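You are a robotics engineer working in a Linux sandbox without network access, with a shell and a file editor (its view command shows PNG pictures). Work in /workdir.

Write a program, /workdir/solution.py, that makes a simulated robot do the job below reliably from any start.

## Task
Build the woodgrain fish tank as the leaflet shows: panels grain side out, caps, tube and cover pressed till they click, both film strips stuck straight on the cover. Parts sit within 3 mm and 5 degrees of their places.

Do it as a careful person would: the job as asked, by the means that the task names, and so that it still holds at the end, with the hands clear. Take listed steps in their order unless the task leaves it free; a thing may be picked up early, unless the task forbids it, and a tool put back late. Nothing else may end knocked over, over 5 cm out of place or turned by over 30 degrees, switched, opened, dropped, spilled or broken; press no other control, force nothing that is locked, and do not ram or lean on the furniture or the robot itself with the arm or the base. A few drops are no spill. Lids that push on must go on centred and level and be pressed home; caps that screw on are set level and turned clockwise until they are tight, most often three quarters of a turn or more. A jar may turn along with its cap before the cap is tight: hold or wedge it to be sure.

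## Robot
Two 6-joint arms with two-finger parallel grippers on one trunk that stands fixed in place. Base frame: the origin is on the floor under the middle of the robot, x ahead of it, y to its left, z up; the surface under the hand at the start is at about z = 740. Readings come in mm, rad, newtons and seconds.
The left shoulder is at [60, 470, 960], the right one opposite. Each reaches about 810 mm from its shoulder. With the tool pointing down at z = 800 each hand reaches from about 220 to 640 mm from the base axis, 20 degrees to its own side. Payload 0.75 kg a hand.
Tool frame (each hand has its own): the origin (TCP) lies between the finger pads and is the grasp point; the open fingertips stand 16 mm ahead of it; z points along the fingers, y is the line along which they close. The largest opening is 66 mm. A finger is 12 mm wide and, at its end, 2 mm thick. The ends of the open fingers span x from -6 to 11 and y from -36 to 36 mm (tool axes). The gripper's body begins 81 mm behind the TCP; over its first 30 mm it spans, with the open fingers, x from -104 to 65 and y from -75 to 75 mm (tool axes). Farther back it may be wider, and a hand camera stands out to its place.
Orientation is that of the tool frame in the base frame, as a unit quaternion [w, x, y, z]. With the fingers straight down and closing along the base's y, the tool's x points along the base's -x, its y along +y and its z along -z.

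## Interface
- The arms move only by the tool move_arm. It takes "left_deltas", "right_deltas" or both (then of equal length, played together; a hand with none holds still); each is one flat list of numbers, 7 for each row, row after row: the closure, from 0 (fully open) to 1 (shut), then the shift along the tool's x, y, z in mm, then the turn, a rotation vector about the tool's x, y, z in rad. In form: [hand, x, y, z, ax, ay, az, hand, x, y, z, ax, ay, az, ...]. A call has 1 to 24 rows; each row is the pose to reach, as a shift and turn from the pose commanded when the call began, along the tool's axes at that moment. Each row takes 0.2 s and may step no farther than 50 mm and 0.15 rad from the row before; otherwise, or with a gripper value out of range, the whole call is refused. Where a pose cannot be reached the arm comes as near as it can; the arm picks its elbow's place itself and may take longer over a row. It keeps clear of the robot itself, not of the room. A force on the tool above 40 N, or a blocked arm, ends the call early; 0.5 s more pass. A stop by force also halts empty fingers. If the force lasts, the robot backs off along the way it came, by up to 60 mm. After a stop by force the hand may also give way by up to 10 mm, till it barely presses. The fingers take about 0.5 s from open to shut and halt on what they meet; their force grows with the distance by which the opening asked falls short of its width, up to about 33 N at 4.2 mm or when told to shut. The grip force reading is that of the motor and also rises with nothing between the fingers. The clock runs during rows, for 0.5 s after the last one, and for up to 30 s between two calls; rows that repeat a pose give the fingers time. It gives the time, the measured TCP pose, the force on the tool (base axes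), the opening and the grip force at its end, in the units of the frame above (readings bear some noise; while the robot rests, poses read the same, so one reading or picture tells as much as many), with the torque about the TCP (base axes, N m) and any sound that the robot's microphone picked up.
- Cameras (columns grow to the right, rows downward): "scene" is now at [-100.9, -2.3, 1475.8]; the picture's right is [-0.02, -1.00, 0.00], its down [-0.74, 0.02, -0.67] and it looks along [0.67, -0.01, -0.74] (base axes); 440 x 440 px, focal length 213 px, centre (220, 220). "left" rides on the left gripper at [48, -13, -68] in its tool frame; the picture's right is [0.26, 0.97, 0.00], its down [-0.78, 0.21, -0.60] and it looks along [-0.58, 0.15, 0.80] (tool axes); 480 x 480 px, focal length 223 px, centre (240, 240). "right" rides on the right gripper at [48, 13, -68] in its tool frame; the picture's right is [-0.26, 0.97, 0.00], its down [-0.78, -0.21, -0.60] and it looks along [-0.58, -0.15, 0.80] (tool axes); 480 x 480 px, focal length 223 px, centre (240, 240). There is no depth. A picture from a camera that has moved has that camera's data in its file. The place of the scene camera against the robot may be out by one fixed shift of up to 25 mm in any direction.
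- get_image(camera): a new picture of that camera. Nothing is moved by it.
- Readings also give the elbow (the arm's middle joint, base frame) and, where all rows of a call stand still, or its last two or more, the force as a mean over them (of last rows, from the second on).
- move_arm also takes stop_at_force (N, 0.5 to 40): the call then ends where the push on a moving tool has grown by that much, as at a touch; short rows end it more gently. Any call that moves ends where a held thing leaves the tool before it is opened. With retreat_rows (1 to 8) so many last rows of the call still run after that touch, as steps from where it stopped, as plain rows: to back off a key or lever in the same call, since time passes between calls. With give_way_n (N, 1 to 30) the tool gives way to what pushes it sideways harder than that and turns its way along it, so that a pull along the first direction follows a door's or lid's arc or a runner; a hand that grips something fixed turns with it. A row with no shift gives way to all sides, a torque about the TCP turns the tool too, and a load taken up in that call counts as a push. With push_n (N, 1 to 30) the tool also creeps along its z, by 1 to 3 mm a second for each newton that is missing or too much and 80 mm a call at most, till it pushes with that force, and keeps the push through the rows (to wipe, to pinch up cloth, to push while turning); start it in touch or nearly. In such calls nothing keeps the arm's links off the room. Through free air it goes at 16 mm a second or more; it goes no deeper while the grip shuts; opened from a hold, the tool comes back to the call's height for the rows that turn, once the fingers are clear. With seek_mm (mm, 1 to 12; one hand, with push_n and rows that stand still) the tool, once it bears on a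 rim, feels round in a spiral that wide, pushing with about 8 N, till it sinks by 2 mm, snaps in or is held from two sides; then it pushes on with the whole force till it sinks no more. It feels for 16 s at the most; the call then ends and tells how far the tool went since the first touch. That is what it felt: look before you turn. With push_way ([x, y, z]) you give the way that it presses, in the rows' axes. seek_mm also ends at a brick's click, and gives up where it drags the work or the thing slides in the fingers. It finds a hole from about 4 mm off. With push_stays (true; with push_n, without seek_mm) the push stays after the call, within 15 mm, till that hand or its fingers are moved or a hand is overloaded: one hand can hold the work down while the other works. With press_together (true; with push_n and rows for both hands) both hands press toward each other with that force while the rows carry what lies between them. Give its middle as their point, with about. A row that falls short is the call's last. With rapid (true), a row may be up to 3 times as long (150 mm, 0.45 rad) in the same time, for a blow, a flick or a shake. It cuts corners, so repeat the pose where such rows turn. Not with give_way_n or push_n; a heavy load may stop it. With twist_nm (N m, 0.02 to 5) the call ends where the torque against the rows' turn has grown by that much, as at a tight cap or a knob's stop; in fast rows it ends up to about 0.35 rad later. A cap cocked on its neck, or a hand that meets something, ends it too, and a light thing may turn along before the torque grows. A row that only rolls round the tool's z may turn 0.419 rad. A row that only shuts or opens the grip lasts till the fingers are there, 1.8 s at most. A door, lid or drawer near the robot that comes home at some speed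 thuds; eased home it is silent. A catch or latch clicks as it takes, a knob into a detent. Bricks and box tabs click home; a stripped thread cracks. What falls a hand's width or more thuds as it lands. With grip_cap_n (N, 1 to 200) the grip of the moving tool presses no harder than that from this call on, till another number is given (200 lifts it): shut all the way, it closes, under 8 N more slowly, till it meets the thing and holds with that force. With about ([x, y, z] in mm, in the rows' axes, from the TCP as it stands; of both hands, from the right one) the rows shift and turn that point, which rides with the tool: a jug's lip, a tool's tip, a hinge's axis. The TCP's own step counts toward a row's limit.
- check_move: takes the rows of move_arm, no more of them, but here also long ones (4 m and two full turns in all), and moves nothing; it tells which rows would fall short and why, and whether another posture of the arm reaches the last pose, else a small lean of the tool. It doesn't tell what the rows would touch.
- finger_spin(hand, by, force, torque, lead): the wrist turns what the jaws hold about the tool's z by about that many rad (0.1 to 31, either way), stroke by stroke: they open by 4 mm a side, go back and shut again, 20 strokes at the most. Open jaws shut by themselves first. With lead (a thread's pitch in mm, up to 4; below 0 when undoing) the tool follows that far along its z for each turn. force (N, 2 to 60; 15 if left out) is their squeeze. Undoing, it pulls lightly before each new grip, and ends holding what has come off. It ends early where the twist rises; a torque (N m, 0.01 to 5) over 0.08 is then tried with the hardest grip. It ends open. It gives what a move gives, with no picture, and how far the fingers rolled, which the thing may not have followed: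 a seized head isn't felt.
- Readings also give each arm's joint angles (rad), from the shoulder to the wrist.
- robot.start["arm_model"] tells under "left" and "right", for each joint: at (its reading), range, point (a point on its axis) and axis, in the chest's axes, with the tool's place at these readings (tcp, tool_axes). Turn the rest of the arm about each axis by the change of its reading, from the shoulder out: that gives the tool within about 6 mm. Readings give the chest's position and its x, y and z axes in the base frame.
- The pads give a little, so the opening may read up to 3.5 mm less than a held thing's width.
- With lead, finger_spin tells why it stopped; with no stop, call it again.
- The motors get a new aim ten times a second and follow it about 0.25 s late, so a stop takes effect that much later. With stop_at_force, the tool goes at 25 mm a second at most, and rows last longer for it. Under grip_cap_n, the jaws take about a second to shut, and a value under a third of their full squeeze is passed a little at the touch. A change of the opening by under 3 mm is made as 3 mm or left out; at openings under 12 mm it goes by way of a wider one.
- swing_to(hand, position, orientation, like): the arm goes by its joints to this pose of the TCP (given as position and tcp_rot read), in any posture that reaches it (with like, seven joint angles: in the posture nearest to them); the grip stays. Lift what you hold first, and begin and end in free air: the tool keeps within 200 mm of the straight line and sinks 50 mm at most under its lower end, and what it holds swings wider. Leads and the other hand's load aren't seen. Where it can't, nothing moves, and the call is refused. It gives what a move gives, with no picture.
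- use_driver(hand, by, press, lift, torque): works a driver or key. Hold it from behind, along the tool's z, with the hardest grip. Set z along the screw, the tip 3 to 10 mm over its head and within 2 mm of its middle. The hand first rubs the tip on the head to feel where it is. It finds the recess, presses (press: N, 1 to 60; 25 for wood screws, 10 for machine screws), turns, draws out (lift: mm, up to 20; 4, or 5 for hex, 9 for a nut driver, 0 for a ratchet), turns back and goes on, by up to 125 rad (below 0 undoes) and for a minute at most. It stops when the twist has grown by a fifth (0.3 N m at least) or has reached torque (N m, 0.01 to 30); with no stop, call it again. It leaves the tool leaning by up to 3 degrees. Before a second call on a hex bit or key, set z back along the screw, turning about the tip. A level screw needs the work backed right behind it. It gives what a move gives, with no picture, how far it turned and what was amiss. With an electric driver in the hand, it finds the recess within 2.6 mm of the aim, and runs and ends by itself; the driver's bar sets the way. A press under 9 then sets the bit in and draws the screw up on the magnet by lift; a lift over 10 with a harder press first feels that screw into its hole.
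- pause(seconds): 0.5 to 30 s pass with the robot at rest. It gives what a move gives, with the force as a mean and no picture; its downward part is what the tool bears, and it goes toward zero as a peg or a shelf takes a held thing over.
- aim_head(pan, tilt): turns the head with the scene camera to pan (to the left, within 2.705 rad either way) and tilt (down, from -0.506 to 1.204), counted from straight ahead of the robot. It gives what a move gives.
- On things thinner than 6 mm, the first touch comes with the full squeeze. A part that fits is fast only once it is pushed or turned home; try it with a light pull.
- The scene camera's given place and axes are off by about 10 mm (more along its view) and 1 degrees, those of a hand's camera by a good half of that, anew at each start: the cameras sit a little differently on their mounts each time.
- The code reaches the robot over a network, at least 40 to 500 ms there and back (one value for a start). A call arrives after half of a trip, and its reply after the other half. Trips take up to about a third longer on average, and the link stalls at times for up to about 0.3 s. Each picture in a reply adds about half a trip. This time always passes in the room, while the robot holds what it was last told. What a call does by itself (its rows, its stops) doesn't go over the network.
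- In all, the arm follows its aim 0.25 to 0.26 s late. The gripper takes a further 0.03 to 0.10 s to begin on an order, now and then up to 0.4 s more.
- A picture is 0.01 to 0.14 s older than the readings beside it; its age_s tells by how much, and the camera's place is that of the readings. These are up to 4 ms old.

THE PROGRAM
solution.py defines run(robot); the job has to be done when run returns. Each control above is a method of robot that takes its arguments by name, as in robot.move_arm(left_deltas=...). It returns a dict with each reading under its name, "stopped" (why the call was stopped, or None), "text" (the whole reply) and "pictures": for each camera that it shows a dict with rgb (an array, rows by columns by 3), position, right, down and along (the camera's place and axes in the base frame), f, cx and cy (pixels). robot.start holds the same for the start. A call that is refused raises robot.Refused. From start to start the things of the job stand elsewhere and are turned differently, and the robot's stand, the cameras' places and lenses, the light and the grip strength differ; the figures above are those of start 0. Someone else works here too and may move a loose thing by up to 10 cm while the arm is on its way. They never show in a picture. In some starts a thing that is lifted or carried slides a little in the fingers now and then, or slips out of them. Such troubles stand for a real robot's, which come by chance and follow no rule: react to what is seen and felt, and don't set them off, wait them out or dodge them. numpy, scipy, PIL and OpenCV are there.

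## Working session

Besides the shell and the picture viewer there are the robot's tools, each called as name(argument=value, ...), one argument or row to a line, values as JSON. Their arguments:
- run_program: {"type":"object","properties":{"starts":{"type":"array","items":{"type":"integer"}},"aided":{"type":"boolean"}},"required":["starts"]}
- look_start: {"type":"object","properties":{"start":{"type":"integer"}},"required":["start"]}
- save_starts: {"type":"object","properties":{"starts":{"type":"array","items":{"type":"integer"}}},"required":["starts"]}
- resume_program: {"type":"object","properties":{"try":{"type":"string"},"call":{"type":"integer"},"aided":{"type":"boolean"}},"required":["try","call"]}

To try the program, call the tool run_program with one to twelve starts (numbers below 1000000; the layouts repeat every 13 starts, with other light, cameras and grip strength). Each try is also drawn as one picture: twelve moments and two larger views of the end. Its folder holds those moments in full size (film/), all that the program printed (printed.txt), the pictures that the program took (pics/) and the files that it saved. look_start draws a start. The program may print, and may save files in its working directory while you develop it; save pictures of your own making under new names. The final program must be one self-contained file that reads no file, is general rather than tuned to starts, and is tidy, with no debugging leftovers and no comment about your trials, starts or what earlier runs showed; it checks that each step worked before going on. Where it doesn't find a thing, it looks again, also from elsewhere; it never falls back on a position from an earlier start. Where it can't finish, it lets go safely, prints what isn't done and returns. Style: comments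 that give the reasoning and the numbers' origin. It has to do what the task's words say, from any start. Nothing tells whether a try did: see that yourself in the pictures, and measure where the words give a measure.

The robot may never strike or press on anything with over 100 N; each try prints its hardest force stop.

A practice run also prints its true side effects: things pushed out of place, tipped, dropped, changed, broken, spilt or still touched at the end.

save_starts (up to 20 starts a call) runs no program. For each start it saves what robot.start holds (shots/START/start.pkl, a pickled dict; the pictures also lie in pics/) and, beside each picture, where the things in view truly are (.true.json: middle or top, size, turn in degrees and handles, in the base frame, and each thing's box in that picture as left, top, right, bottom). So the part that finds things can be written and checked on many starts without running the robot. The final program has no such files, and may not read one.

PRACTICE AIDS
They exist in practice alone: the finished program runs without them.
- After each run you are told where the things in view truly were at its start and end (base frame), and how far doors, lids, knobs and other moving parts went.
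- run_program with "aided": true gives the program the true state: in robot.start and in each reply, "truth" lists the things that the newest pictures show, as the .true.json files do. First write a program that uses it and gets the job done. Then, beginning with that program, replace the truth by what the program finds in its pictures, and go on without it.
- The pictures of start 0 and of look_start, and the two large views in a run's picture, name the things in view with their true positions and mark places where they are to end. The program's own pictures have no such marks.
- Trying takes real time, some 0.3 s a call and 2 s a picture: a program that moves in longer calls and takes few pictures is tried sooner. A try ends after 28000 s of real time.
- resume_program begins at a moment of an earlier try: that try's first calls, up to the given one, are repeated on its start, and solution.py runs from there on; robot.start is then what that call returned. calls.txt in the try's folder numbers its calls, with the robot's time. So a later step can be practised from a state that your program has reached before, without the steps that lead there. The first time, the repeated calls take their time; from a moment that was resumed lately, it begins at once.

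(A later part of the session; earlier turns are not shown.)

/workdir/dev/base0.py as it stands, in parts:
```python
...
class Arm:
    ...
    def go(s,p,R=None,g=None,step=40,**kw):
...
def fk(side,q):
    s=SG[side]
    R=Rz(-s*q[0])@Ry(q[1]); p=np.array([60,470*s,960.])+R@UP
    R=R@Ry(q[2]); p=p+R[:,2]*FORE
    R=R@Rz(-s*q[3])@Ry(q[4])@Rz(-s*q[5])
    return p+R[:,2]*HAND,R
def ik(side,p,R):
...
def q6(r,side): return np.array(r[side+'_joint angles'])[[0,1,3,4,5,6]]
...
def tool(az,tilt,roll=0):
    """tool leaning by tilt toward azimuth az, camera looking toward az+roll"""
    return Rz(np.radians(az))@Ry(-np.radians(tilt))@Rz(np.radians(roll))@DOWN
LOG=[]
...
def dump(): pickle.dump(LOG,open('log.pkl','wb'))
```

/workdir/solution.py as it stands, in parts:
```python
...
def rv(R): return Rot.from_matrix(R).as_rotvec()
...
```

run_program(
  starts=[2,3,10],
  aided=true,
)

```text
start 2: the program ran to its end; ended at 430 s after 288 calls; force stops 0; side effects: none; picture: runs/005_start2/film.png
truly, at the start (base frame, mm): fish tank plinth middle [500.0, 50.0, 777.0], turned -90.0 degrees; long woodgrain panel middle [394.0, 330.0, 777.0], turned -90.0 degrees; long woodgrain panel middle [432.0, 330.0, 777.0], turned -90.0 degrees; short woodgrain panel middle [318.0, 330.0, 777.0], turned -90.0 degrees; short woodgrain panel middle [356.0, 330.0, 777.0], turned -90.0 degrees; small clear tank middle [537.0, 320.0, 809.0], turned -90.0 degrees; small tank hood middle [540.0, -250.0, 764.0], turned -90.0 degrees; small woodgrain film strip middle [310.0, 50.0, 772.0], turned -90.0 degrees; small woodgrain film strip middle [365.0, 50.0, 772.0], turned -90.0 degrees; corner cap middle [366.0, 191.0, 758.0], turned 52.0 degrees; corner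 cap middle [359.0, -83.0, 758.0], turned 98.0 degrees; corner cap middle [415.0, -102.0, 758.0], turned -90.0 degrees; corner cap middle [364.0, -127.0, 758.0], turned 159.0 degrees; lamp tube middle [335.0, -250.0, 768.0], turned -90.0 degrees; light cover middle [417.0, -250.0, 764.0], turned -90.0 degrees; waxed film block middle [338.0, 50.0, 761.0], turned -90.0 degrees
truly, at the end (base frame, mm): fish tank plinth middle [500.0, 50.0, 777.0], turned -90.0 degrees; long woodgrain panel middle [394.0, 330.0, 777.0], turned -90.0 degrees; long woodgrain panel middle [432.0, 330.0, 777.0], turned -90.0 degrees; short woodgrain panel middle [318.0, 330.0, 777.0], turned -90.0 degrees; short woodgrain panel middle [356.0, 330.0, 777.0], turned -90.0 degrees; small clear tank middle [537.0, 320.0, 809.0], turned -90.0 degrees; small tank hood middle [540.0, -250.0, 764.0], turned -90.0 degrees; small woodgrain film strip middle [310.0, 50.0, 772.0], turned -90.0 degrees; small woodgrain film strip middle [365.0, 50.0, 772.0], turned -90.0 degrees; corner cap middle [366.0, 191.0, 758.0], turned 52.0 degrees; corner cap middle [359.0, -83.0, 758.0], turned 98.0 degrees; corner cap middle [415.0, -102.0, 758.0], turned -90.0 degrees; corner cap middle [364.0, -127.0, 758.0], turned 159.0 degrees; lamp tube middle [335.0, -250.0, 768.0], turned -90.0 degrees; light cover middle [417.0, -250.0, 764.0], turned -90.0 degrees; wooden tube rest middle [335.0, -250.0, 761.0], turned -90.0 degrees
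 [-3.5, -4.4, -2.2] [0.827, 0.178, 0.0, 1.517, 0.127, 1.606, 0.356] []
right go [ 425.46 -113.2   937.43] err [ 0.14 -1.5   6.77] [ 0.73 -0.08  0.32] None [-0.1, -0.6, 1.9] [0.691, 0.33, 0.0, 1.576, 0.271, 0.88, 1.967] []
right go [322.03  12.58 996.56] err [-0.13 -3.38 -0.96] [-0.29  0.   -0.44] None [-1.3, -3.8, -1.2] [1.007, 0.309, 0.0, 1.482, 0.243, 0.808, 0.133] []
right go [330.2   42.99 982.97] err [-0.   -1.19  3.53] [ 0.39 -0.08 -0.12] None [-3.5, -9.5, -2.2] [1.166, 0.796, 0.0, 0.604, -0.237, 1.611, -0.253] []
right go [458.59 -88.08 896.47] err [-1.49  0.38 -8.27] [-0.8   0.81  0.58] None [4.2, 4.6, 1.4] [0.792, 0.735, 0.0, 1.023, -0.073, 1.33, 0.805] []
right go [ 543.26 -200.31 1004.02] err [-1.76 -0.59 -4.72] [ 0.1   0.54 -0.06] None [-4.7, -1.7, -2.5] [0.342, 0.562, 0.0, 1.04, 0.492, 1.374, -0.213] []
right go [ 443.32 -185.76  863.24] err [2.58 2.46 8.36] [ 1.26 -0.35 -0.19] None [0.5, 1.3, 2.0] [0.705, 0.593, 0.0, 1.344, -0.166, 1.299, -0.138] []
right go [ 471.14 -301.7   946.76] err [-0.64  2.6  -8.16] [0.01 1.23 0.11] None [4.5, 1.0, 0.8] [0.314, 0.129, 0.0, 1.888, 0.264, 0.75, -0.935] []
right go [ 287.98 -338.47  912.76] err [2.32 0.57 0.64] [ 0.72  0.27 -0.17] None [3.6, 1.6, -0.1] [0.487, -0.414, 0.0, 2.555, 0.084, 0.595, -1.014] []
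right go [319.23 -76.39 914.01] err [-0.43 -3.61  2.79] [ 0.2  -0.84  0.36] None [-2.5, -4.5, -0.3] [0.984, 0.475, 0.0, 1.377, 0.0, 1.342, 0.866] []
right go [ 409.38 -101.89  979.97] err [-2.08  0.79  3.63] [ 0.7  -0.15  0.72] None [-5.7, -6.9, -3.0] [0.888, 0.826, 0.0, 0.565, -0.204, 2.004, 1.655] []
right go [ 471.24 -213.95 1019.09] err [  0.96   1.55 -11.79] [-0.69  1.26 -0.19] None [6.4, 4.3, 1.2] [0.555, 0.461, 0.0, 1.094, 0.009, 1.59, 0.956] []
right go [ 290.01 -374.3   980.42] err [ 0.59  1.5  -0.82] [ 0.82  0.08 -0.15] None [2.0, 2.0, 1.2] [0.564, -0.623, 0.0, 2.471, -0.274, 0.862, -0.976] []
right go [ 308.67 -104.32  894.34] err [ 0.73 -2.48  4.76] [ 0.78 -0.42 -0.45] None [-2.2, -3.6, -0.5] [1.117, 0.297, 0.0, 1.773, -0.41, 0.963, -1.881] []
right go [418.59 -87.78 887.53] err [-2.69 -0.92  3.37] [-0.2  -0.2   0.58] None [-2.8, -3.5, -0.2] [0.822, 0.471, 0.0, 1.501, -0.009, 0.885, -0.419] []
right go [486.59 -94.55 860.02] err [-0.89  1.65  4.08] [ 0.61 -0.41  0.27] None [-6.4, -4.9, 0.0] [0.709, 0.948, 0.0, 0.702, 0.047, 1.538, -0.283] []
right go [ 389.05 -242.53  895.83] err [ 0.85  3.93 -9.43] [-0.12  0.54 -0.06] None [3.1, 2.6, -0.9] [0.597, 0.506, 0.0, 1.475, 0.028, 1.517, -0.923] []

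start 3: the program ran to its end; ended at 311 s after 288 calls; force stops 0; side effects: none; picture: runs/005_start3/film.png
truly, at the start (base frame, mm): fish tank plinth middle [546.0, 25.0, 777.0], turned -81.0 degrees; long woodgrain panel middle [444.0, 280.0, 777.0], turned -90.0 degrees; long woodgrain panel middle [482.0, 280.0, 777.0], turned -90.0 degrees; short woodgrain panel middle [368.0, 280.0, 777.0], turned -90.0 degrees; short woodgrain panel middle [406.0, 280.0, 777.0], turned -90.0 degrees; small clear tank middle [587.0, 270.0, 809.0], turned -90.0 degrees; small tank hood middle [676.0, -338.0, 763.0], turned -94.0 degrees; small woodgrain film strip middle [360.0, 0.0, 772.0], turned -90.0 degrees; small woodgrain film strip middle [415.0, 0.0, 772.0], turned -90.0 degrees; corner cap middle [384.0, 86.0, 758.0], turned -150.0 degrees; corner cap middle [561.0, -138.0, 758.0], turned 163.0 degrees; corner cap middle [519.0, -217.0, 758.0], turned 96.0 degrees; corner cap middle [592.0, -173.0, 758.0], turned 12.0 degrees; lamp tube middle [385.0, -300.0, 768.0], turned -90.0 degrees; light cover middle [467.0, -300.0, 764.0], turned -90.0 degrees; waxed film block middle [388.0, 0.0, 761.0], turned -90.0 degrees
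truly, at the end (base frame, mm): fish tank plinth middle [546.0, 25.0, 777.0], turned -81.0 degrees; long woodgrain panel middle [444.0, 280.0, 777.0], turned -90.0 degrees; long woodgrain panel middle [482.0, 280.0, 777.0], turned -90.0 degrees; short woodgrain panel middle [368.0, 280.0, 777.0], turned -90.0 degrees; short woodgrain panel middle [406.0, 280.0, 777.0], turned -90.0 degrees; small clear tank middle [587.0, 270.0, 809.0], turned -90.0 degrees; small tank hood middle [676.0, -338.0, 763.0], turned -94.0 degrees; small woodgrain film strip middle [360.0, 0.0, 772.0], turned -90.0 degrees; small woodgrain film strip middle [415.0, 0.0, 772.0], turned -90.0 degrees; corner cap middle [384.0, 86.0, 758.0], turned -150.0 degrees; corner cap middle [561.0, -138.0, 758.0], turned 163.0 degrees; corner cap middle [519.0, -217.0, 758.0], turned 96.0 degrees; corner cap middle [592.0, -173.0, 758.0], turned 12.0 degrees; lamp tube middle [385.0, -300.0, 768.0], turned -90.0 degrees; light cover middle [467.0, -300.0, 764.0], turned -90.0 degrees; wooden tube rest middle [385.0, -300.0, 761.0], turned -90.0 degrees
ne [-4.2, -4.4, -2.0] [0.826, 0.182, 0.0, 1.515, 0.126, 1.611, 0.354] []
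right go [ 425.46 -113.2   937.43] err [-0.76 -0.7   3.87] [-0.01  0.13  0.22] None [-2.2, -0.6, 1.1] [0.696, 0.337, 0.0, 1.569, 0.258, 0.888, 1.979] []
right go [322.03  12.58 996.56] err [ 0.57 -3.18 -1.66] [-0.56 -0.   -0.35] None [-2.7, -4.3, -1.8] [1.007, 0.312, 0.0, 1.478, 0.239, 0.81, 0.136] []
right go [330.2   42.99 982.97] err [ 0.4  -0.99  0.73] [-0.03 -0.28 -0.17] None [-3.0, -9.8, -2.9] [1.169, 0.803, 0.0, 0.6, -0.246, 1.613, -0.251] []
right go [458.59 -88.08 896.47] err [ -1.29  -0.42 -11.77] [-1.37  0.7   0.44] None [3.7, 3.5, 0.1] [0.794, 0.738, 0.0, 1.026, -0.08, 1.326, 0.808] []
right go [ 543.26 -200.31 1004.02] err [-0.96 -0.19 -5.22] [-0.36  0.44 -0.11] None [-5.7, -2.8, -2.2] [0.344, 0.565, 0.0, 1.031, 0.483, 1.377, -0.208] []
right go [ 443.32 -185.76  863.24] err [2.78 1.86 7.66] [ 1.05 -0.46 -0.29] None [0.3, 0.6, 1.6] [0.705, 0.595, 0.0, 1.342, -0.169, 1.299, -0.136] []
right go [ 471.14 -301.7   946.76] err [ 0.16  1.9  -8.06] [-0.36  1.27  0.41] None [4.7, 1.7, 0.3] [0.312, 0.133, 0.0, 1.881, 0.26, 0.757, -0.939] []
right go [ 287.98 -338.47  912.76] err [ 2.82  0.27 -0.86] [ 0.35  0.42 -0.46] None [3.5, 1.8, -0.8] [0.49, -0.407, 0.0, 2.553, 0.066, 0.593, -0.995] []
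right go [319.23 -76.39 914.01] err [ 1.17 -3.71  0.79] [-0.04 -0.63  0.48] None [-3.1, -4.6, -1.5] [0.983, 0.483, 0.0, 1.37, 0.0, 1.346, 0.862] []
right go [ 409.38 -101.89  979.97] err [-1.28  1.39  1.23] [0.18 0.09 0.79] None [-6.8, -7.7, -2.9] [0.888, 0.846, 0.0, 0.536, -0.209, 2.021, 1.648] []
right go [ 471.24 -213.95 1019.09] err [  2.36   2.05 -11.19] [-1.07  1.11 -0.31] None [7.5, 3.9, 2.1] [0.557, 0.466, 0.0, 1.084, 0.003, 1.593, 0.96] []
right go [ 290.01 -374.3   980.42] err [1.39 0.8  0.08] [0.11 0.04 0.  ] None [2.5, 2.3, 3.1] [0.567, -0.618, 0.0, 2.466, -0.284, 0.869, -0.974] []
right go [ 308.67 -104.32  894.34] err [ 1.33 -4.08  1.86] [ 0.17 -0.33 -0.33] None [-2.3, -5.1, -1.0] [1.117, 0.304, 0.0, 1.775, -0.414, 0.967, -1.883] []
right go [418.59 -87.78 887.53] err [-2.79 -1.32  1.07] [-0.53 -0.15  0.64] None [-3.2, -4.6, 0.9] [0.822, 0.476, 0.0, 1.501, -0.012, 0.883, -0.417] []
right go [486.59 -94.55 860.02] err [-0.59  0.55  1.48] [-0.17 -0.17  0.3 ] None [-7.1, -5.7, -0.2] [0.709, 0.958, 0.0, 0.689, 0.04, 1.548, -0.281] []
right go [ 389.05 -242.53  895.83] err [ 0.85  3.53 -9.63] [-0.22  0.76 -0.23] None [4.6, 3.7, -0.7] [0.597, 0.508, 0.0, 1.475, 0.028, 1.517, -0.923] []

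start 10: the program ran to its end; ended at 326 s after 288 calls; force stops 0; side effects: none; picture: runs/005_start10/film.png
truly, at the start (base frame, mm): fish tank plinth middle [500.0, 50.0, 777.0], turned -90.0 degrees; long woodgrain panel middle [394.0, 330.0, 777.0], turned -90.0 degrees; long woodgrain panel middle [432.0, 330.0, 777.0], turned -90.0 degrees; short woodgrain panel middle [318.0, 330.0, 777.0], turned -90.0 degrees; short woodgrain panel middle [356.0, 330.0, 777.0], turned -90.0 degrees; small clear tank middle [537.0, 320.0, 809.0], turned -90.0 degrees; small tank hood middle [590.0, -252.0, 764.0], turned -5.0 degrees; small woodgrain film strip middle [310.0, 50.0, 772.0], turned -90.0 degrees; small woodgrain film strip middle [365.0, 50.0, 772.0], turned -90.0 degrees; corner cap middle [286.0, -157.0, 758.0], turned 114.0 degrees; corner cap middle [426.0, -113.0, 758.0], turned -43.0 degrees; corner cap middle [525.0, -123.0, 758.0], turned 102.0 degrees; corner cap middle [471.0, -126.0, 758.0], turned 11.0 degrees; lamp tube middle [335.0, -250.0, 768.0], turned -90.0 degrees; light cover middle [417.0, -250.0, 764.0], turned -90.0 degrees; waxed film block middle [338.0, 50.0, 761.0], turned -90.0 degrees
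truly, at the end (base frame, mm): fish tank plinth middle [500.0, 50.0, 777.0], turned -90.0 degrees; long woodgrain panel middle [394.0, 330.0, 777.0], turned -90.0 degrees; long woodgrain panel middle [432.0, 330.0, 777.0], turned -90.0 degrees; short woodgrain panel middle [318.0, 330.0, 777.0], turned -90.0 degrees; short woodgrain panel middle [356.0, 330.0, 777.0], turned -90.0 degrees; small clear tank middle [537.0, 320.0, 809.0], turned -90.0 degrees; small tank hood middle [590.0, -252.0, 764.0], turned -5.0 degrees; small woodgrain film strip middle [310.0, 50.0, 772.0], turned -90.0 degrees; small woodgrain film strip middle [365.0, 50.0, 772.0], turned -90.0 degrees; corner cap middle [286.0, -157.0, 758.0], turned 114.0 degrees; corner cap middle [426.0, -113.0, 758.0], turned -43.0 degrees; corner cap middle [525.0, -123.0, 758.0], turned 102.0 degrees; corner cap middle [471.0, -126.0, 758.0], turned 11.0 degrees; lamp tube middle [335.0, -250.0, 768.0], turned -90.0 degrees; light cover middle [417.0, -250.0, 764.0], turned -90.0 degrees; wooden tube rest middle [335.0, -250.0, 761.0], turned -90.0 degrees
1, -2.8, -0.9] [0.829, 0.178, 0.0, 1.515, 0.124, 1.611, 0.358] []
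right go [ 425.46 -113.2   937.43] err [-1.16 -1.1   4.97] [0.17 0.01 0.04] None [-1.9, -2.0, 0.1] [0.696, 0.332, 0.0, 1.574, 0.258, 0.885, 1.984] []
right go [322.03  12.58 996.56] err [ 0.57 -2.98 -3.26] [-0.42  0.09 -0.53] None [-2.5, -4.2, -1.5] [1.007, 0.314, 0.0, 1.482, 0.244, 0.803, 0.133] []
right go [330.2   42.99 982.97] err [ 1.   -0.79  3.43] [ 0.07 -0.05 -0.16] None [-3.6, -8.8, -2.4] [1.166, 0.808, 0.0, 0.579, -0.241, 1.627, -0.257] []
right go [458.59 -88.08 896.47] err [-0.69  0.38 -9.17] [-1.02  0.58  0.34] None [5.1, 4.6, 0.6] [0.792, 0.737, 0.0, 1.023, -0.079, 1.328, 0.808] []
right go [ 543.26 -200.31 1004.02] err [-1.96 -1.09 -5.62] [-0.41  0.65 -0.06] None [-5.0, -1.2, -2.1] [0.342, 0.564, 0.0, 1.035, 0.483, 1.381, -0.208] []
right go [ 443.32 -185.76  863.24] err [1.68 2.16 8.36] [ 1.2  -0.51 -0.28] None [0.8, 1.5, 1.5] [0.707, 0.59, 0.0, 1.351, -0.171, 1.295, -0.131] []
right go [ 471.14 -301.7   946.76] err [ 0.36  2.5  -9.46] [-0.48  1.46  0.42] None [4.2, 2.1, 0.7] [0.316, 0.138, 0.0, 1.88, 0.257, 0.757, -0.934] []
right go [ 287.98 -338.47  912.76] err [ 0.82  0.77 -1.16] [ 0.41  0.45 -0.2 ] None [4.5, 1.9, 0.0] [0.494, -0.412, 0.0, 2.559, 0.07, 0.595, -0.997] []
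right go [319.23 -76.39 914.01] err [ 0.87 -3.11  3.69] [ 0.08 -0.74  0.36] None [-2.9, -5.7, -0.7] [0.984, 0.48, 0.0, 1.365, 0.0, 1.353, 0.866] []
right go [ 409.38 -101.89  979.97] err [-1.68  1.39  3.53] [ 0.6  -0.11  0.71] None [-5.9, -7.2, -1.9] [0.888, 0.838, 0.0, 0.545, -0.204, 2.016, 1.649] []
right go [ 471.24 -213.95 1019.09] err [  0.66   2.25 -13.59] [-0.87  1.53 -0.19] None [5.9, 4.1, 2.0] [0.557, 0.466, 0.0, 1.091, 0.01, 1.593, 0.956] []
right go [ 290.01 -374.3   980.42] err [ 0.89  1.6  -1.22] [ 0.16  0.22 -0.23] None [2.9, 1.8, 1.3] [0.571, -0.614, 0.0, 2.468, -0.284, 0.867, -0.967] []
right go [ 308.67 -104.32  894.34] err [ 0.83 -2.98  2.46] [ 0.53 -0.31 -0.38] None [-1.4, -4.5, -0.5] [1.117, 0.302, 0.0, 1.775, -0.41, 0.963, -1.885] []
right go [418.59 -87.78 887.53] err [-2.39 -0.92  3.17] [-0.08 -0.11  0.34] None [-3.4, -3.1, 0.9] [0.822, 0.473, 0.0, 1.501, -0.007, 0.881, -0.415] []
right go [486.59 -94.55 860.02] err [-1.19  1.05  3.28] [ 0.2  -0.37  0.54] None [-7.7, -5.4, -1.1] [0.71, 0.951, 0.0, 0.696, 0.042, 1.543, -0.284] []
right go [ 389.05 -242.53  895.83] err [  1.35   3.83 -10.83] [-0.29  0.7  -0.13] None [4.2, 3.3, -0.4] [0.597, 0.511, 0.0, 1.473, 0.028, 1.517, -0.923] []
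```

```bash
cd /workdir; df -h . | tail -1; ls -la --time-style=full-iso runs/005_start*/{solution.py,printed.txt}; cat > t.py <<'E'
exec(open('dev/base0.py').read())
L=pickle.load(open('runs/005_start3/log.pkl','rb'))
q0=ik('left',*L[0]['cmd'])
for l in L[:41]:
    s=l['side']; r=l['read']; q=q6(r,s); qc=ik(s,*l['cmd'])
    print(round((qc-q0)[0]*1000),((q-q0)*1000*[1,1,-1,1,-1,1]).round(0),r[s+'_force'])
# rectified mat
out=[]
for i in (0,50,95,100):
    p=L[i]['pic']; R=np.array([p['right'],p['down'],p['along']])
    xs,ys=np.meshgrid(np.arange(720,280,-1.),np.arange(470,-470,-1.),indexing='ij')
    P=(np.stack([xs,ys,xs*0+749],-1)-p['position'])@R.T
    P[...,2]=np.maximum(P[...,2],1)
    im=cv2.remap(p['rgb'],(P[...,0]/P[...,2]*p['f']+239.5).astype('f'),(P[...,1]/P[...,2]*p['f']+239.5).astype('f'),cv2.INTER_CUBIC)
    g=im.astype('f'); im=np.clip(g+4*(cv2.GaussianBlur(g,(0,0),1)-cv2.GaussianBlur(g,(0,0),3)),0,255).astype('u1')
    cv2.rectangle(im,(470-430,720-665),(470+430,720-325),(255,0,0),1)
    out.append(im[...,::-1])
cv2.imwrite('v/a.png',np.vstack([np.hstack(out[:2]),np.hstack(out[2:])]))
E
python3 t.py; grep -c RESYNC runs/005*/printed.txt
```

```text
/dev/vda        252G  1.9G   80G   3% /
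-rw-r--r-- 1 agent agent 21969 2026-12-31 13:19:50.131420415 +0000 runs/005_start10/printed.txt
-rw-r--r-- 1 agent agent  5165 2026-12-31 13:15:42.762147843 +0000 runs/005_start10/solution.py
-rw-r--r-- 1 agent agent 21921 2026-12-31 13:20:43.592148623 +0000 runs/005_start2/printed.txt
-rw-r--r-- 1 agent agent  5165 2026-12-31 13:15:42.572472967 +0000 runs/005_start2/solution.py
-rw-r--r-- 1 agent agent 21938 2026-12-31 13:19:45.748390240 +0000 runs/005_start3/printed.txt
-rw-r--r-- 1 agent agent  5165 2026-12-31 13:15:42.837944257 +0000 runs/005_start3/solution.py
0 [  3.  -9.  -3.  -1. -10.   3.] [-4.1, 3.8, 0.0]
4 [  3.  -5.   3.   1. -10.   3.] [-4.7, 4.7, -0.5]
8 [ 5. -3.  6.  8. -3.  3.] [-3.5, 2.9, 0.7]
12 [12.  4. 11. 11.  4. 10.] [-0.2, 1.5, 1.0]
16 [13.  5. 13. 20.  9. 10.] [-4.3, 4.0, 0.0]
20 [17. 16. 25. 20.  9. 14.] [-5.0, 3.9, 0.0]
24 [22. 16. 27. 20. 11. 17.] [-2.6, 1.9, 1.0]
28 [24. 21. 29. 31. 11. 26.] [-4.0, 4.3, -0.5]
32 [27. 25. 32. 36. 18. 26.] [-3.1, 4.2, 1.2]
36 [32. 28. 37. 41. 25. 31.] [-2.3, 1.7, 1.9]
40 [38. 32. 39. 41. 26. 35.] [-3.6, 4.2, 0.4]
36 [38. 33. 39. 41. 26. 35.] [-1.5, 0.6, 0.2]
32 [34. 33. 39. 41. 28. 33.] [1.8, -1.2, 1.1]
28 [31. 33. 36. 31. 26. 31.] [1.7, -1.7, -0.2]
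24 [24. 33. 29. 31. 26. 26.] [2.3, -1.6, 0.1]
20 [20. 33. 27. 27. 19. 24.] [2.2, -2.2, 0.2]
16 [19. 33. 18. 22. 19. 15.] [3.6, -3.3, 0.0]
12 [13. 32. 17. 15.  9. 12.] [0.9, 0.0, -1.4]
8 [10. 32. 15. 13.  7. 10.] [4.4, -3.9, -0.1]
4 [ 8. 32. 10.  8.  7. 10.] [4.4, -5.2, -1.4]
0 [ 5. 32.  4.  3.  6.  8.] [5.2, -4.7, -1.1]
-4 [-1. 28.  1. -1. -3. -4.] [4.2, -3.7, -1.0]
-8 [-8. 25. -1. -1. -5. -7.] [4.9, -5.0, -1.2]
-12 [-11.  21.  -3.  -6. -15. -11.] [5.4, -4.6, 0.0]
-16 [-16.  16. -10.  -6. -15. -16.] [4.7, -4.5, -1.6]
-20 [-18.  16. -10. -11. -24. -16.] [3.5, -3.8, -0.5]
-24 [-22.   9. -17. -18. -24. -25.] [5.6, -4.6, -0.9]
-28 [-25.   5. -18. -22. -31. -28.] [3.7, -3.4, -1.6]
-32 [-30.  -2. -25. -22. -31. -33.] [4.6, -4.8, -0.1]
-36 [-36.  -3. -25. -27. -40. -35.] [3.6, -3.1, -1.1]
-40 [-37.  -9. -34. -36. -40. -37.] [4.4, -4.4, -1.3]
-36 [-37.  -9. -34. -30. -43. -37.] [-0.4, -0.5, -1.6]
-32 [-36.  -9. -32. -30. -43. -35.] [-0.4, 0.2, -1.5]
-28 [-30. -10. -32. -25. -33. -32.] [0.2, -0.6, -0.6]
-24 [-27. -10. -25. -23. -31. -28.] [-2.6, 1.8, -1.6]
-20 [-23. -10. -25. -20. -24. -27.] [-0.5, 1.8, -1.0]
-16 [-20. -10. -20.  -9. -24. -25.] [-2.3, 2.8, -1.1]
-12 [-16. -10.  -8.  -8. -24. -23.] [-2.4, 1.3, -0.3]
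-8 [-11. -10.  -6.  -8. -24. -18.] [-3.0, 4.0, 0.6]
-4 [ -8. -10.  -1.  -2. -19.  -7.] [-3.1, 3.2, 0.7]
0 [ -4.  -9.  -1.   5. -14.  -4.] [-3.8, 3.1, 1.4]
runs/005_start10/printed.txt:0
runs/005_start2/printed.txt:0
runs/005_start3/printed.txt:0
```

View /workdir/v/a.png

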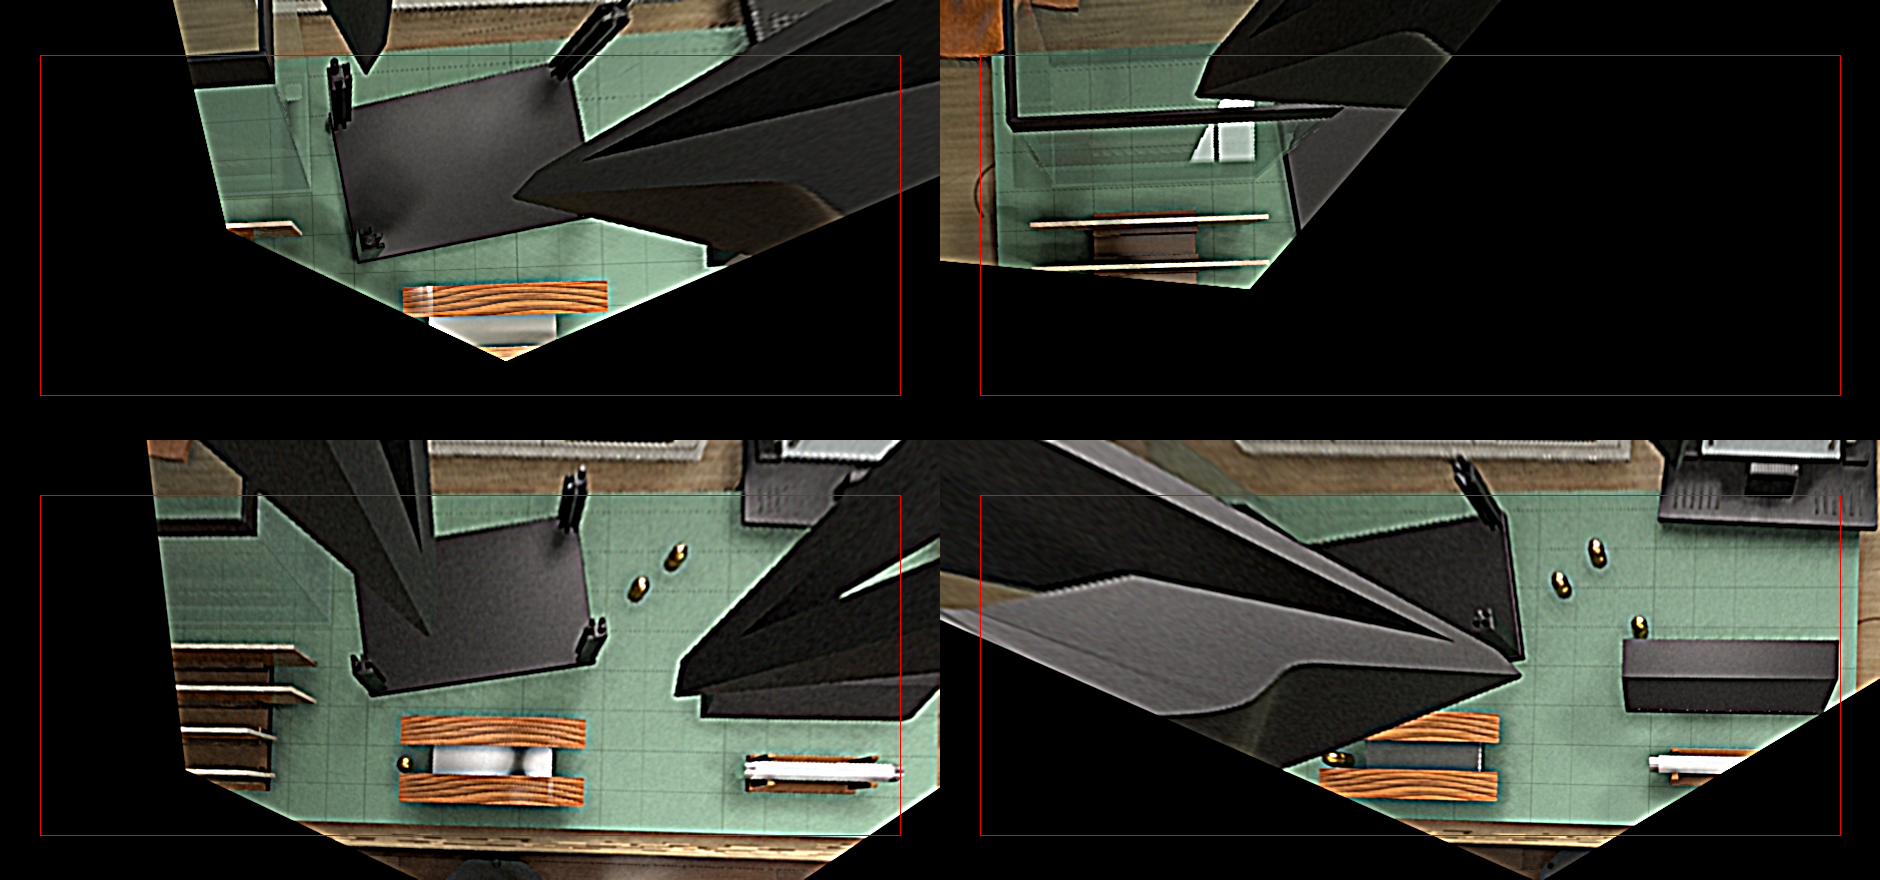

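```bash
cd /workdir; cat dev/base0.py | sed "s/^        print(s.side,'go'.*/        pass/" > dev/base1.py; cat dev/base1.py > solution.py; cat >> solution.py <<'E'
def rec(A,tag):
    LOG.append(dict(side=A.side,tag=tag,cmd=(A.p.copy(),A.R.copy()),read={k:v for k,v in A.last.items() if k!='pictures'}))
def run(robot):
    L=Arm(robot,'left'); R=Arm(robot,'right')
    R.go([300,-520,1050])
    L.go([480,100,900],tool(-40,15)); rec(L,'arr')
    for i in range(8): L.go(L.p); rec(L,'zero')
    for i in range(3): L.last=robot.pause(seconds=2); rec(L,'pause')
    for i in range(3): L.last=robot.move_arm(left_deltas=[0.]*70); rec(L,'zero10')
    for ax in range(3):
        for sg in (1,-1):
            for i in range(16): L.go(L.p+np.eye(3)[ax]*.3*sg); rec(L,f'a{ax}{sg}')
    p0=L.p.copy()
    for i in range(10):
        L.go(p0+[0,0,40]); L.go(p0); rec(L,'rep_fast')
    for i in range(10):
        L.go(p0+[0,0,40]); L.go(p0,step=2); rec(L,'rep_slow')
    for j in range(6):
        q=ik('left',L.p,L.R)
        for sg in (1,-1):
            for i in range(20):
                q[j]+=sg*(.001 if j!=1 else .003); L.go(*fk('left',q)); rec(L,f'j{j}{sg}')
    dump()
E
```

```text
(no output)
```

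run_program(
  starts=[3],
)

```text
start 3: the program ran to its end; ended at 362 s after 392 calls; force stops 0; side effects: none; picture: runs/006_start3/film.png
truly, at the start (base frame, mm): fish tank plinth middle [546.0, 25.0, 777.0], turned -81.0 degrees; long woodgrain panel middle [444.0, 280.0, 777.0], turned -90.0 degrees; long woodgrain panel middle [482.0, 280.0, 777.0], turned -90.0 degrees; short woodgrain panel middle [368.0, 280.0, 777.0], turned -90.0 degrees; short woodgrain panel middle [406.0, 280.0, 777.0], turned -90.0 degrees; small clear tank middle [587.0, 270.0, 809.0], turned -90.0 degrees; small tank hood middle [676.0, -338.0, 763.0], turned -94.0 degrees; small woodgrain film strip middle [360.0, 0.0, 772.0], turned -90.0 degrees; small woodgrain film strip middle [415.0, 0.0, 772.0], turned -90.0 degrees; corner cap middle [384.0, 86.0, 758.0], turned -150.0 degrees; corner cap middle [561.0, -138.0, 758.0], turned 163.0 degrees; corner cap middle [519.0, -217.0, 758.0], turned 96.0 degrees; corner cap middle [592.0, -173.0, 758.0], turned 12.0 degrees; lamp tube middle [385.0, -300.0, 768.0], turned -90.0 degrees; light cover middle [467.0, -300.0, 764.0], turned -90.0 degrees; waxed film block middle [388.0, 0.0, 761.0], turned -90.0 degrees
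truly, at the end (base frame, mm): fish tank plinth middle [546.0, 25.0, 777.0], turned -81.0 degrees; long woodgrain panel middle [444.0, 280.0, 777.0], turned -90.0 degrees; long woodgrain panel middle [482.0, 280.0, 777.0], turned -90.0 degrees; short woodgrain panel middle [368.0, 280.0, 777.0], turned -90.0 degrees; short woodgrain panel middle [406.0, 280.0, 777.0], turned -90.0 degrees; small clear tank middle [587.0, 270.0, 809.0], turned -90.0 degrees; small tank hood middle [676.0, -338.0, 763.0], turned -94.0 degrees; small woodgrain film strip middle [360.0, 0.0, 772.0], turned -90.0 degrees; small woodgrain film strip middle [415.0, 0.0, 772.0], turned -90.0 degrees; corner cap middle [384.0, 86.0, 758.0], turned -150.0 degrees; corner cap middle [561.0, -138.0, 758.0], turned 163.0 degrees; corner cap middle [519.0, -217.0, 758.0], turned 96.0 degrees; lamp tube middle [385.0, -300.0, 768.0], turned -90.0 degrees; light cover middle [467.0, -300.0, 764.0], turned -90.0 degrees; green project board middle [495.0, 0.0, 744.0], turned -90.0 degrees; waxed film block middle [388.0, 0.0, 761.0], turned -90.0 degrees
```

```bash
cd /workdir; cat > t.py <<'E'
exec(open('dev/base0.py').read())
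import glob
L=pickle.load(open(sorted(glob.glob('runs/*/log.pkl'))[-1],'rb'))
q0=ik('left',*L[0]['cmd']); p0=L[0]['cmd'][0]
from itertools import groupby
f=lambda v,n=0:' '.join(f'{x:.{n}f}' for x in v)
for tag,g in groupby(L,lambda l:l['tag']):
    g=list(g)
    P=np.array([l['read']['left_position'] for l in g])-p0
    Q=(np.array([q6(l['read'],'left') for l in g])-q0)*1000
    print('==',tag)
    if tag[0]=='j':
        j=int(tag[1]); print(f(Q[:,j]),'| others range',f(np.ptp(Q,axis=0)))
    else:
        for k in range(3): print('xyz'[k],f(P[:,k],1))
        if tag[0]!='a' or tag=='a11':
            for k in range(6): print('q',f(Q[:,k]))
E
python3 t.py
```

```text
== arr
x -3.5
y 0.4
z 4.7
== zero
x -2.6 -2.4 -2.2 -2.1 -2.1 -2.0 -1.9 -1.8
y -0.3 -0.4 -0.5 -0.5 -0.3 -0.3 -0.4 -0.4
z 3.9 4.0 4.1 4.1 4.0 4.0 4.0 4.0
q 3 3 3 3 3 3 3 3
q -9 -9 -9 -9 -7 -7 -7 -7
q 3 1 1 1 -1 -1 -1 -1
q -1 -1 -1 -1 -1 -1 -1 -1
q 10 10 10 10 10 8 8 8
q 3 3 3 3 3 3 3 3
== pause
x -1.6 -1.1 -0.9
y -0.5 -0.5 -0.6
z 3.8 3.8 3.6
q 3 3 1
q -7 -5 -5
q -1 -3 -3
q -1 -1 -1
q 8 8 7
q 3 3 3
== zero10
x -0.8 -0.9 -0.8
y -0.6 -0.7 -0.7
z 3.4 3.4 3.2
q 1 1 1
q -5 -3 -3
q -3 -3 -3
q -1 -1 -1
q 7 7 7
q 3 3 3
== a01
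x -0.8 -0.8 -0.7 -0.6 -0.5 -0.4 -0.2 0.1 0.2 0.3 0.6 1.6 1.9 2.1 2.7 2.9
y -0.7 -0.7 -0.7 -0.6 -0.6 -0.6 -0.5 -0.4 -0.4 -0.4 -0.3 -0.1 -0.4 -0.5 -0.8 -0.8
z 3.1 3.0 3.0 2.9 3.0 3.0 2.7 2.7 2.8 2.8 2.9 3.3 3.6 3.7 2.9 2.9
== a0-1
x 3.0 3.0 3.1 3.2 3.2 3.2 3.1 3.2 3.1 3.0 3.0 2.8 2.6 2.5 2.0 1.4
y -0.8 -0.8 -0.8 -0.8 -0.8 -0.8 -0.7 -0.8 -0.8 -0.7 -0.7 -0.6 -0.5 -0.5 -0.2 0.0
z 2.9 2.9 2.9 2.9 2.8 2.7 2.5 2.3 2.1 1.9 1.8 1.6 1.4 1.3 0.5 -0.3
== a11
x 1.2 1.1 -0.1 -0.3 -0.4 -0.4 -0.8 -0.8 -0.9 -0.9 -0.9 -1.0 -1.0 -1.0 -1.0 -1.2
y 0.0 0.1 0.9 1.0 1.0 1.1 1.6 1.6 1.7 1.8 1.8 1.9 2.0 2.1 2.2 3.2
z -0.4 -0.6 -2.8 -3.1 -3.1 -3.2 -3.9 -4.0 -4.0 -4.1 -4.2 -4.3 -4.4 -4.7 -4.8 -6.1
q -2 -2 -1 -1 -1 -1 -1 -1 -1 -1 -2 -2 -2 -2 -2 -2
q 5 5 5 5 5 5 5 5 5 5 5 5 5 5 5 5
q -10 -8 -3 -1 -1 -1 3 3 4 4 4 6 6 6 8 11
q -1 -1 -1 -1 -1 -1 -1 -1 -1 -1 -1 -1 -1 -1 1 1
q 7 7 5 5 5 5 3 3 3 3 3 3 1 1 1 -0
q -2 -2 -2 -2 -2 -2 -2 -2 -2 -2 -2 -2 -2 -2 -2 -2
== a1-1
x -1.3 -1.3 -1.3 -1.3 -1.3 -1.3 -1.3 -1.3 -1.3 -1.2 -1.2 -1.2 -1.1 -0.8 -0.8 -0.7
y 3.3 3.3 3.4 3.4 3.4 3.4 3.4 3.3 3.3 3.1 3.0 2.8 2.7 2.5 2.3 2.2
z -6.2 -6.2 -6.2 -6.2 -6.2 -6.2 -6.1 -6.0 -5.9 -5.7 -5.3 -5.1 -4.8 -4.8 -4.6 -4.3
== a21
x -0.5 -0.4 -0.4 -0.8 -0.8 -1.0 -0.9 -0.8 -0.8 -1.1 -1.0 -0.9 -1.0 -0.9 -0.8 -0.8
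y 1.6 1.5 1.3 0.9 0.8 1.0 0.9 0.8 0.8 1.1 0.9 0.9 0.9 0.8 0.8 0.8
z -3.2 -3.0 -2.8 -2.6 -2.5 -2.3 -2.1 -2.0 -1.9 -1.7 -1.5 -1.2 -1.0 -0.8 -0.9 -0.7
== a2-1
x -0.8 -0.7 -0.8 -0.7 -0.7 -0.6 -0.6 -0.4 -0.4 -0.3 -0.4 -0.2 -0.3 -0.4 -0.5 -0.5
y 0.7 0.6 0.5 0.4 0.3 0.3 0.3 0.1 0.0 -0.1 0.0 -0.2 -0.2 -0.1 -0.1 0.0
z -0.5 -0.4 0.1 0.3 0.4 0.5 0.6 0.9 1.0 1.0 0.8 0.5 0.4 0.2 0.1 0.0
== rep_fast
x -0.1 0.3 0.8 0.5 1.0 -0.6 0.5 -0.2 0.2 0.1
y -0.5 -0.6 -1.2 -1.0 -1.5 -0.3 -1.0 -0.6 -0.9 -0.9
z 3.9 4.5 5.5 5.3 6.7 4.3 6.0 4.3 5.6 5.6
q 1 1 1 1 1 1 1 1 1 1
q -2 -3 -3 -3 -3 -3 -5 -5 -5 -5
q -10 -10 -13 -11 -15 -6 -11 -6 -8 -8
q -1 -1 -1 -1 -1 -1 -1 -1 -1 -1
q 12 12 12 12 14 12 14 10 10 12
q 0 0 0 0 0 0 0 0 0 0
== rep_slow
x 0.7 0.5 0.7 0.5 0.6 0.3 0.7 0.5 0.5 0.6
y -1.4 -1.0 -1.4 -1.4 -1.4 -1.1 -1.3 -1.0 -1.0 -1.1
z 6.8 6.0 6.9 7.4 7.8 7.3 7.9 7.5 7.9 8.1
q 1 1 1 1 1 1 1 1 1 1
q -7 -7 -7 -9 -9 -9 -9 -9 -10 -10
q -10 -8 -10 -10 -10 -8 -10 -8 -8 -8
q -1 -1 -1 -1 -1 -1 -1 -1 -1 -1
q 10 8 8 10 10 8 8 10 8 10
q 0 0 0 0 0 0 0 0 0 0
== j01
1 1 1 3 3 3 5 5 6 8 8 12 12 12 13 13 15 15 17 17 | others range 16 7 4 4 3 5
== j0-1
17 19 19 17 17 15 15 13 12 12 12 12 12 12 8 8 8 6 5 3 | others range 16 1 6 7 7 7
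== j11
-0 -0 -0 4 5 9 11 16 19 19 21 25 26 33 35 40 42 44 46 47 | others range 4 47 4 9 7 5
== j1-1
47 49 49 49 49 49 49 49 49 49 49 47 47 47 47 47 42 42 33 33 | others range 0 16 5 7 8 2
== j21
-4 -4 -1 -1 4 4 4 6 4 4 6 8 10 11 17 17 17 17 18 18 | others range 2 8 22 2 7 4
== j2-1
18 18 18 17 17 17 17 15 13 11 11 10 10 10 10 8 8 4 3 1 | others range 2 4 17 7 6 4
== j31
6 6 6 6 6 6 6 6 17 17 17 17 17 17 17 17 17 18 20 20 | others range 0 2 5 14 1 7
== j3-1
20 20 20 20 20 20 20 15 13 13 13 13 13 13 13 13 6 6 6 6 | others range 0 4 3 14 5 2
== j41
5 5 5 5 5 5 5 5 5 5 14 14 14 14 14 14 15 15 22 22 | others range 0 1 5 3 17 0
== j4-1
24 24 26 26 26 26 26 26 26 26 22 21 21 21 21 21 21 5 5 3 | others range 0 2 7 5 23 1
== j51
0 0 0 0 0 0 0 0 8 8 8 8 8 8 8 12 12 12 12 12 | others range 0 2 2 7 0 12
== j5-1
12 12 12 12 12 12 12 12 12 12 12 12 5 5 5 5 5 5 5 0 | others range 0 0 2 2 2 12
```

```bash
cd /workdir; cat dev/base1.py > solution.py; cat >> solution.py <<'E'
def rec(A,tag):
    LOG.append(dict(side=A.side,tag=tag,cmd=(A.p.copy(),A.R.copy()),read={k:v for k,v in A.last.items() if k!='pictures'}))
def send(A,qs):
    rows=[]
    for q in qs:
        p,R=fk(A.side,q); rows+=[A.g,*(A.R.T@(p-A.p)),*rv(A.R.T@R)]
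    A.last=A.r.move_arm(**{A.side+'_deltas':[float(x) for x in rows]}); A.p,A.R=p,R
def run(robot):
    L=Arm(robot,'left'); R=Arm(robot,'right')
    R.go([300,-520,1050])
    L.go([480,100,900],tool(-40,15)); rec(L,'arr')
    e=np.eye(6)[5]
    for a in (.007,.012,.02):
      for j in (0,2,3,4,5):
        q=ik('left',L.p,L.R)
        for sg in (1,-1):
            for i in range(16):
                q[j]+=sg*.0015; send(L,[q+a*e,q,q+a*e,q]); rec(L,f'j{j}{sg} {a}')
    dump()
E
```

```text
(no output)
```

run_program(
  starts=[3],
  aided=true,
)

```text
start 3: the program ran to its end; ended at 662 s after 482 calls; force stops 0; side effects: none; picture: runs/007_start3/film.png
truly, at the start (base frame, mm): fish tank plinth middle [546.0, 25.0, 777.0], turned -81.0 degrees; long woodgrain panel middle [444.0, 280.0, 777.0], turned -90.0 degrees; long woodgrain panel middle [482.0, 280.0, 777.0], turned -90.0 degrees; short woodgrain panel middle [368.0, 280.0, 777.0], turned -90.0 degrees; short woodgrain panel middle [406.0, 280.0, 777.0], turned -90.0 degrees; small clear tank middle [587.0, 270.0, 809.0], turned -90.0 degrees; small tank hood middle [676.0, -338.0, 763.0], turned -94.0 degrees; small woodgrain film strip middle [360.0, 0.0, 772.0], turned -90.0 degrees; small woodgrain film strip middle [415.0, 0.0, 772.0], turned -90.0 degrees; corner cap middle [384.0, 86.0, 758.0], turned -150.0 degrees; corner cap middle [561.0, -138.0, 758.0], turned 163.0 degrees; corner cap middle [519.0, -217.0, 758.0], turned 96.0 degrees; corner cap middle [592.0, -173.0, 758.0], turned 12.0 degrees; lamp tube middle [385.0, -300.0, 768.0], turned -90.0 degrees; light cover middle [467.0, -300.0, 764.0], turned -90.0 degrees; waxed film block middle [388.0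, 0.0, 761.0], turned -90.0 degrees
truly, at the end (base frame, mm): fish tank plinth middle [546.0, 25.0, 777.0], turned -81.0 degrees; long woodgrain panel middle [444.0, 280.0, 777.0], turned -90.0 degrees; long woodgrain panel middle [482.0, 280.0, 777.0], turned -90.0 degrees; short woodgrain panel middle [368.0, 280.0, 777.0], turned -90.0 degrees; short woodgrain panel middle [406.0, 280.0, 777.0], turned -90.0 degrees; small clear tank middle [587.0, 270.0, 809.0], turned -90.0 degrees; small tank hood middle [676.0, -338.0, 763.0], turned -94.0 degrees; small woodgrain film strip middle [360.0, 0.0, 772.0], turned -90.0 degrees; small woodgrain film strip middle [415.0, 0.0, 772.0], turned -90.0 degrees; corner cap middle [384.0, 86.0, 758.0], turned -150.0 degrees; corner cap middle [561.0, -138.0, 758.0], turned 163.0 degrees; corner cap middle [519.0, -217.0, 758.0], turned 96.0 degrees; lamp tube middle [385.0, -300.0, 768.0], turned -90.0 degrees; light cover middle [467.0, -300.0, 764.0], turned -90.0 degrees; green project board middle [495.0, 0.0, 744.0], turned -90.0 degrees; waxed film block middle [388.0, 0.0, 761.0], turned -90.0 degrees
```

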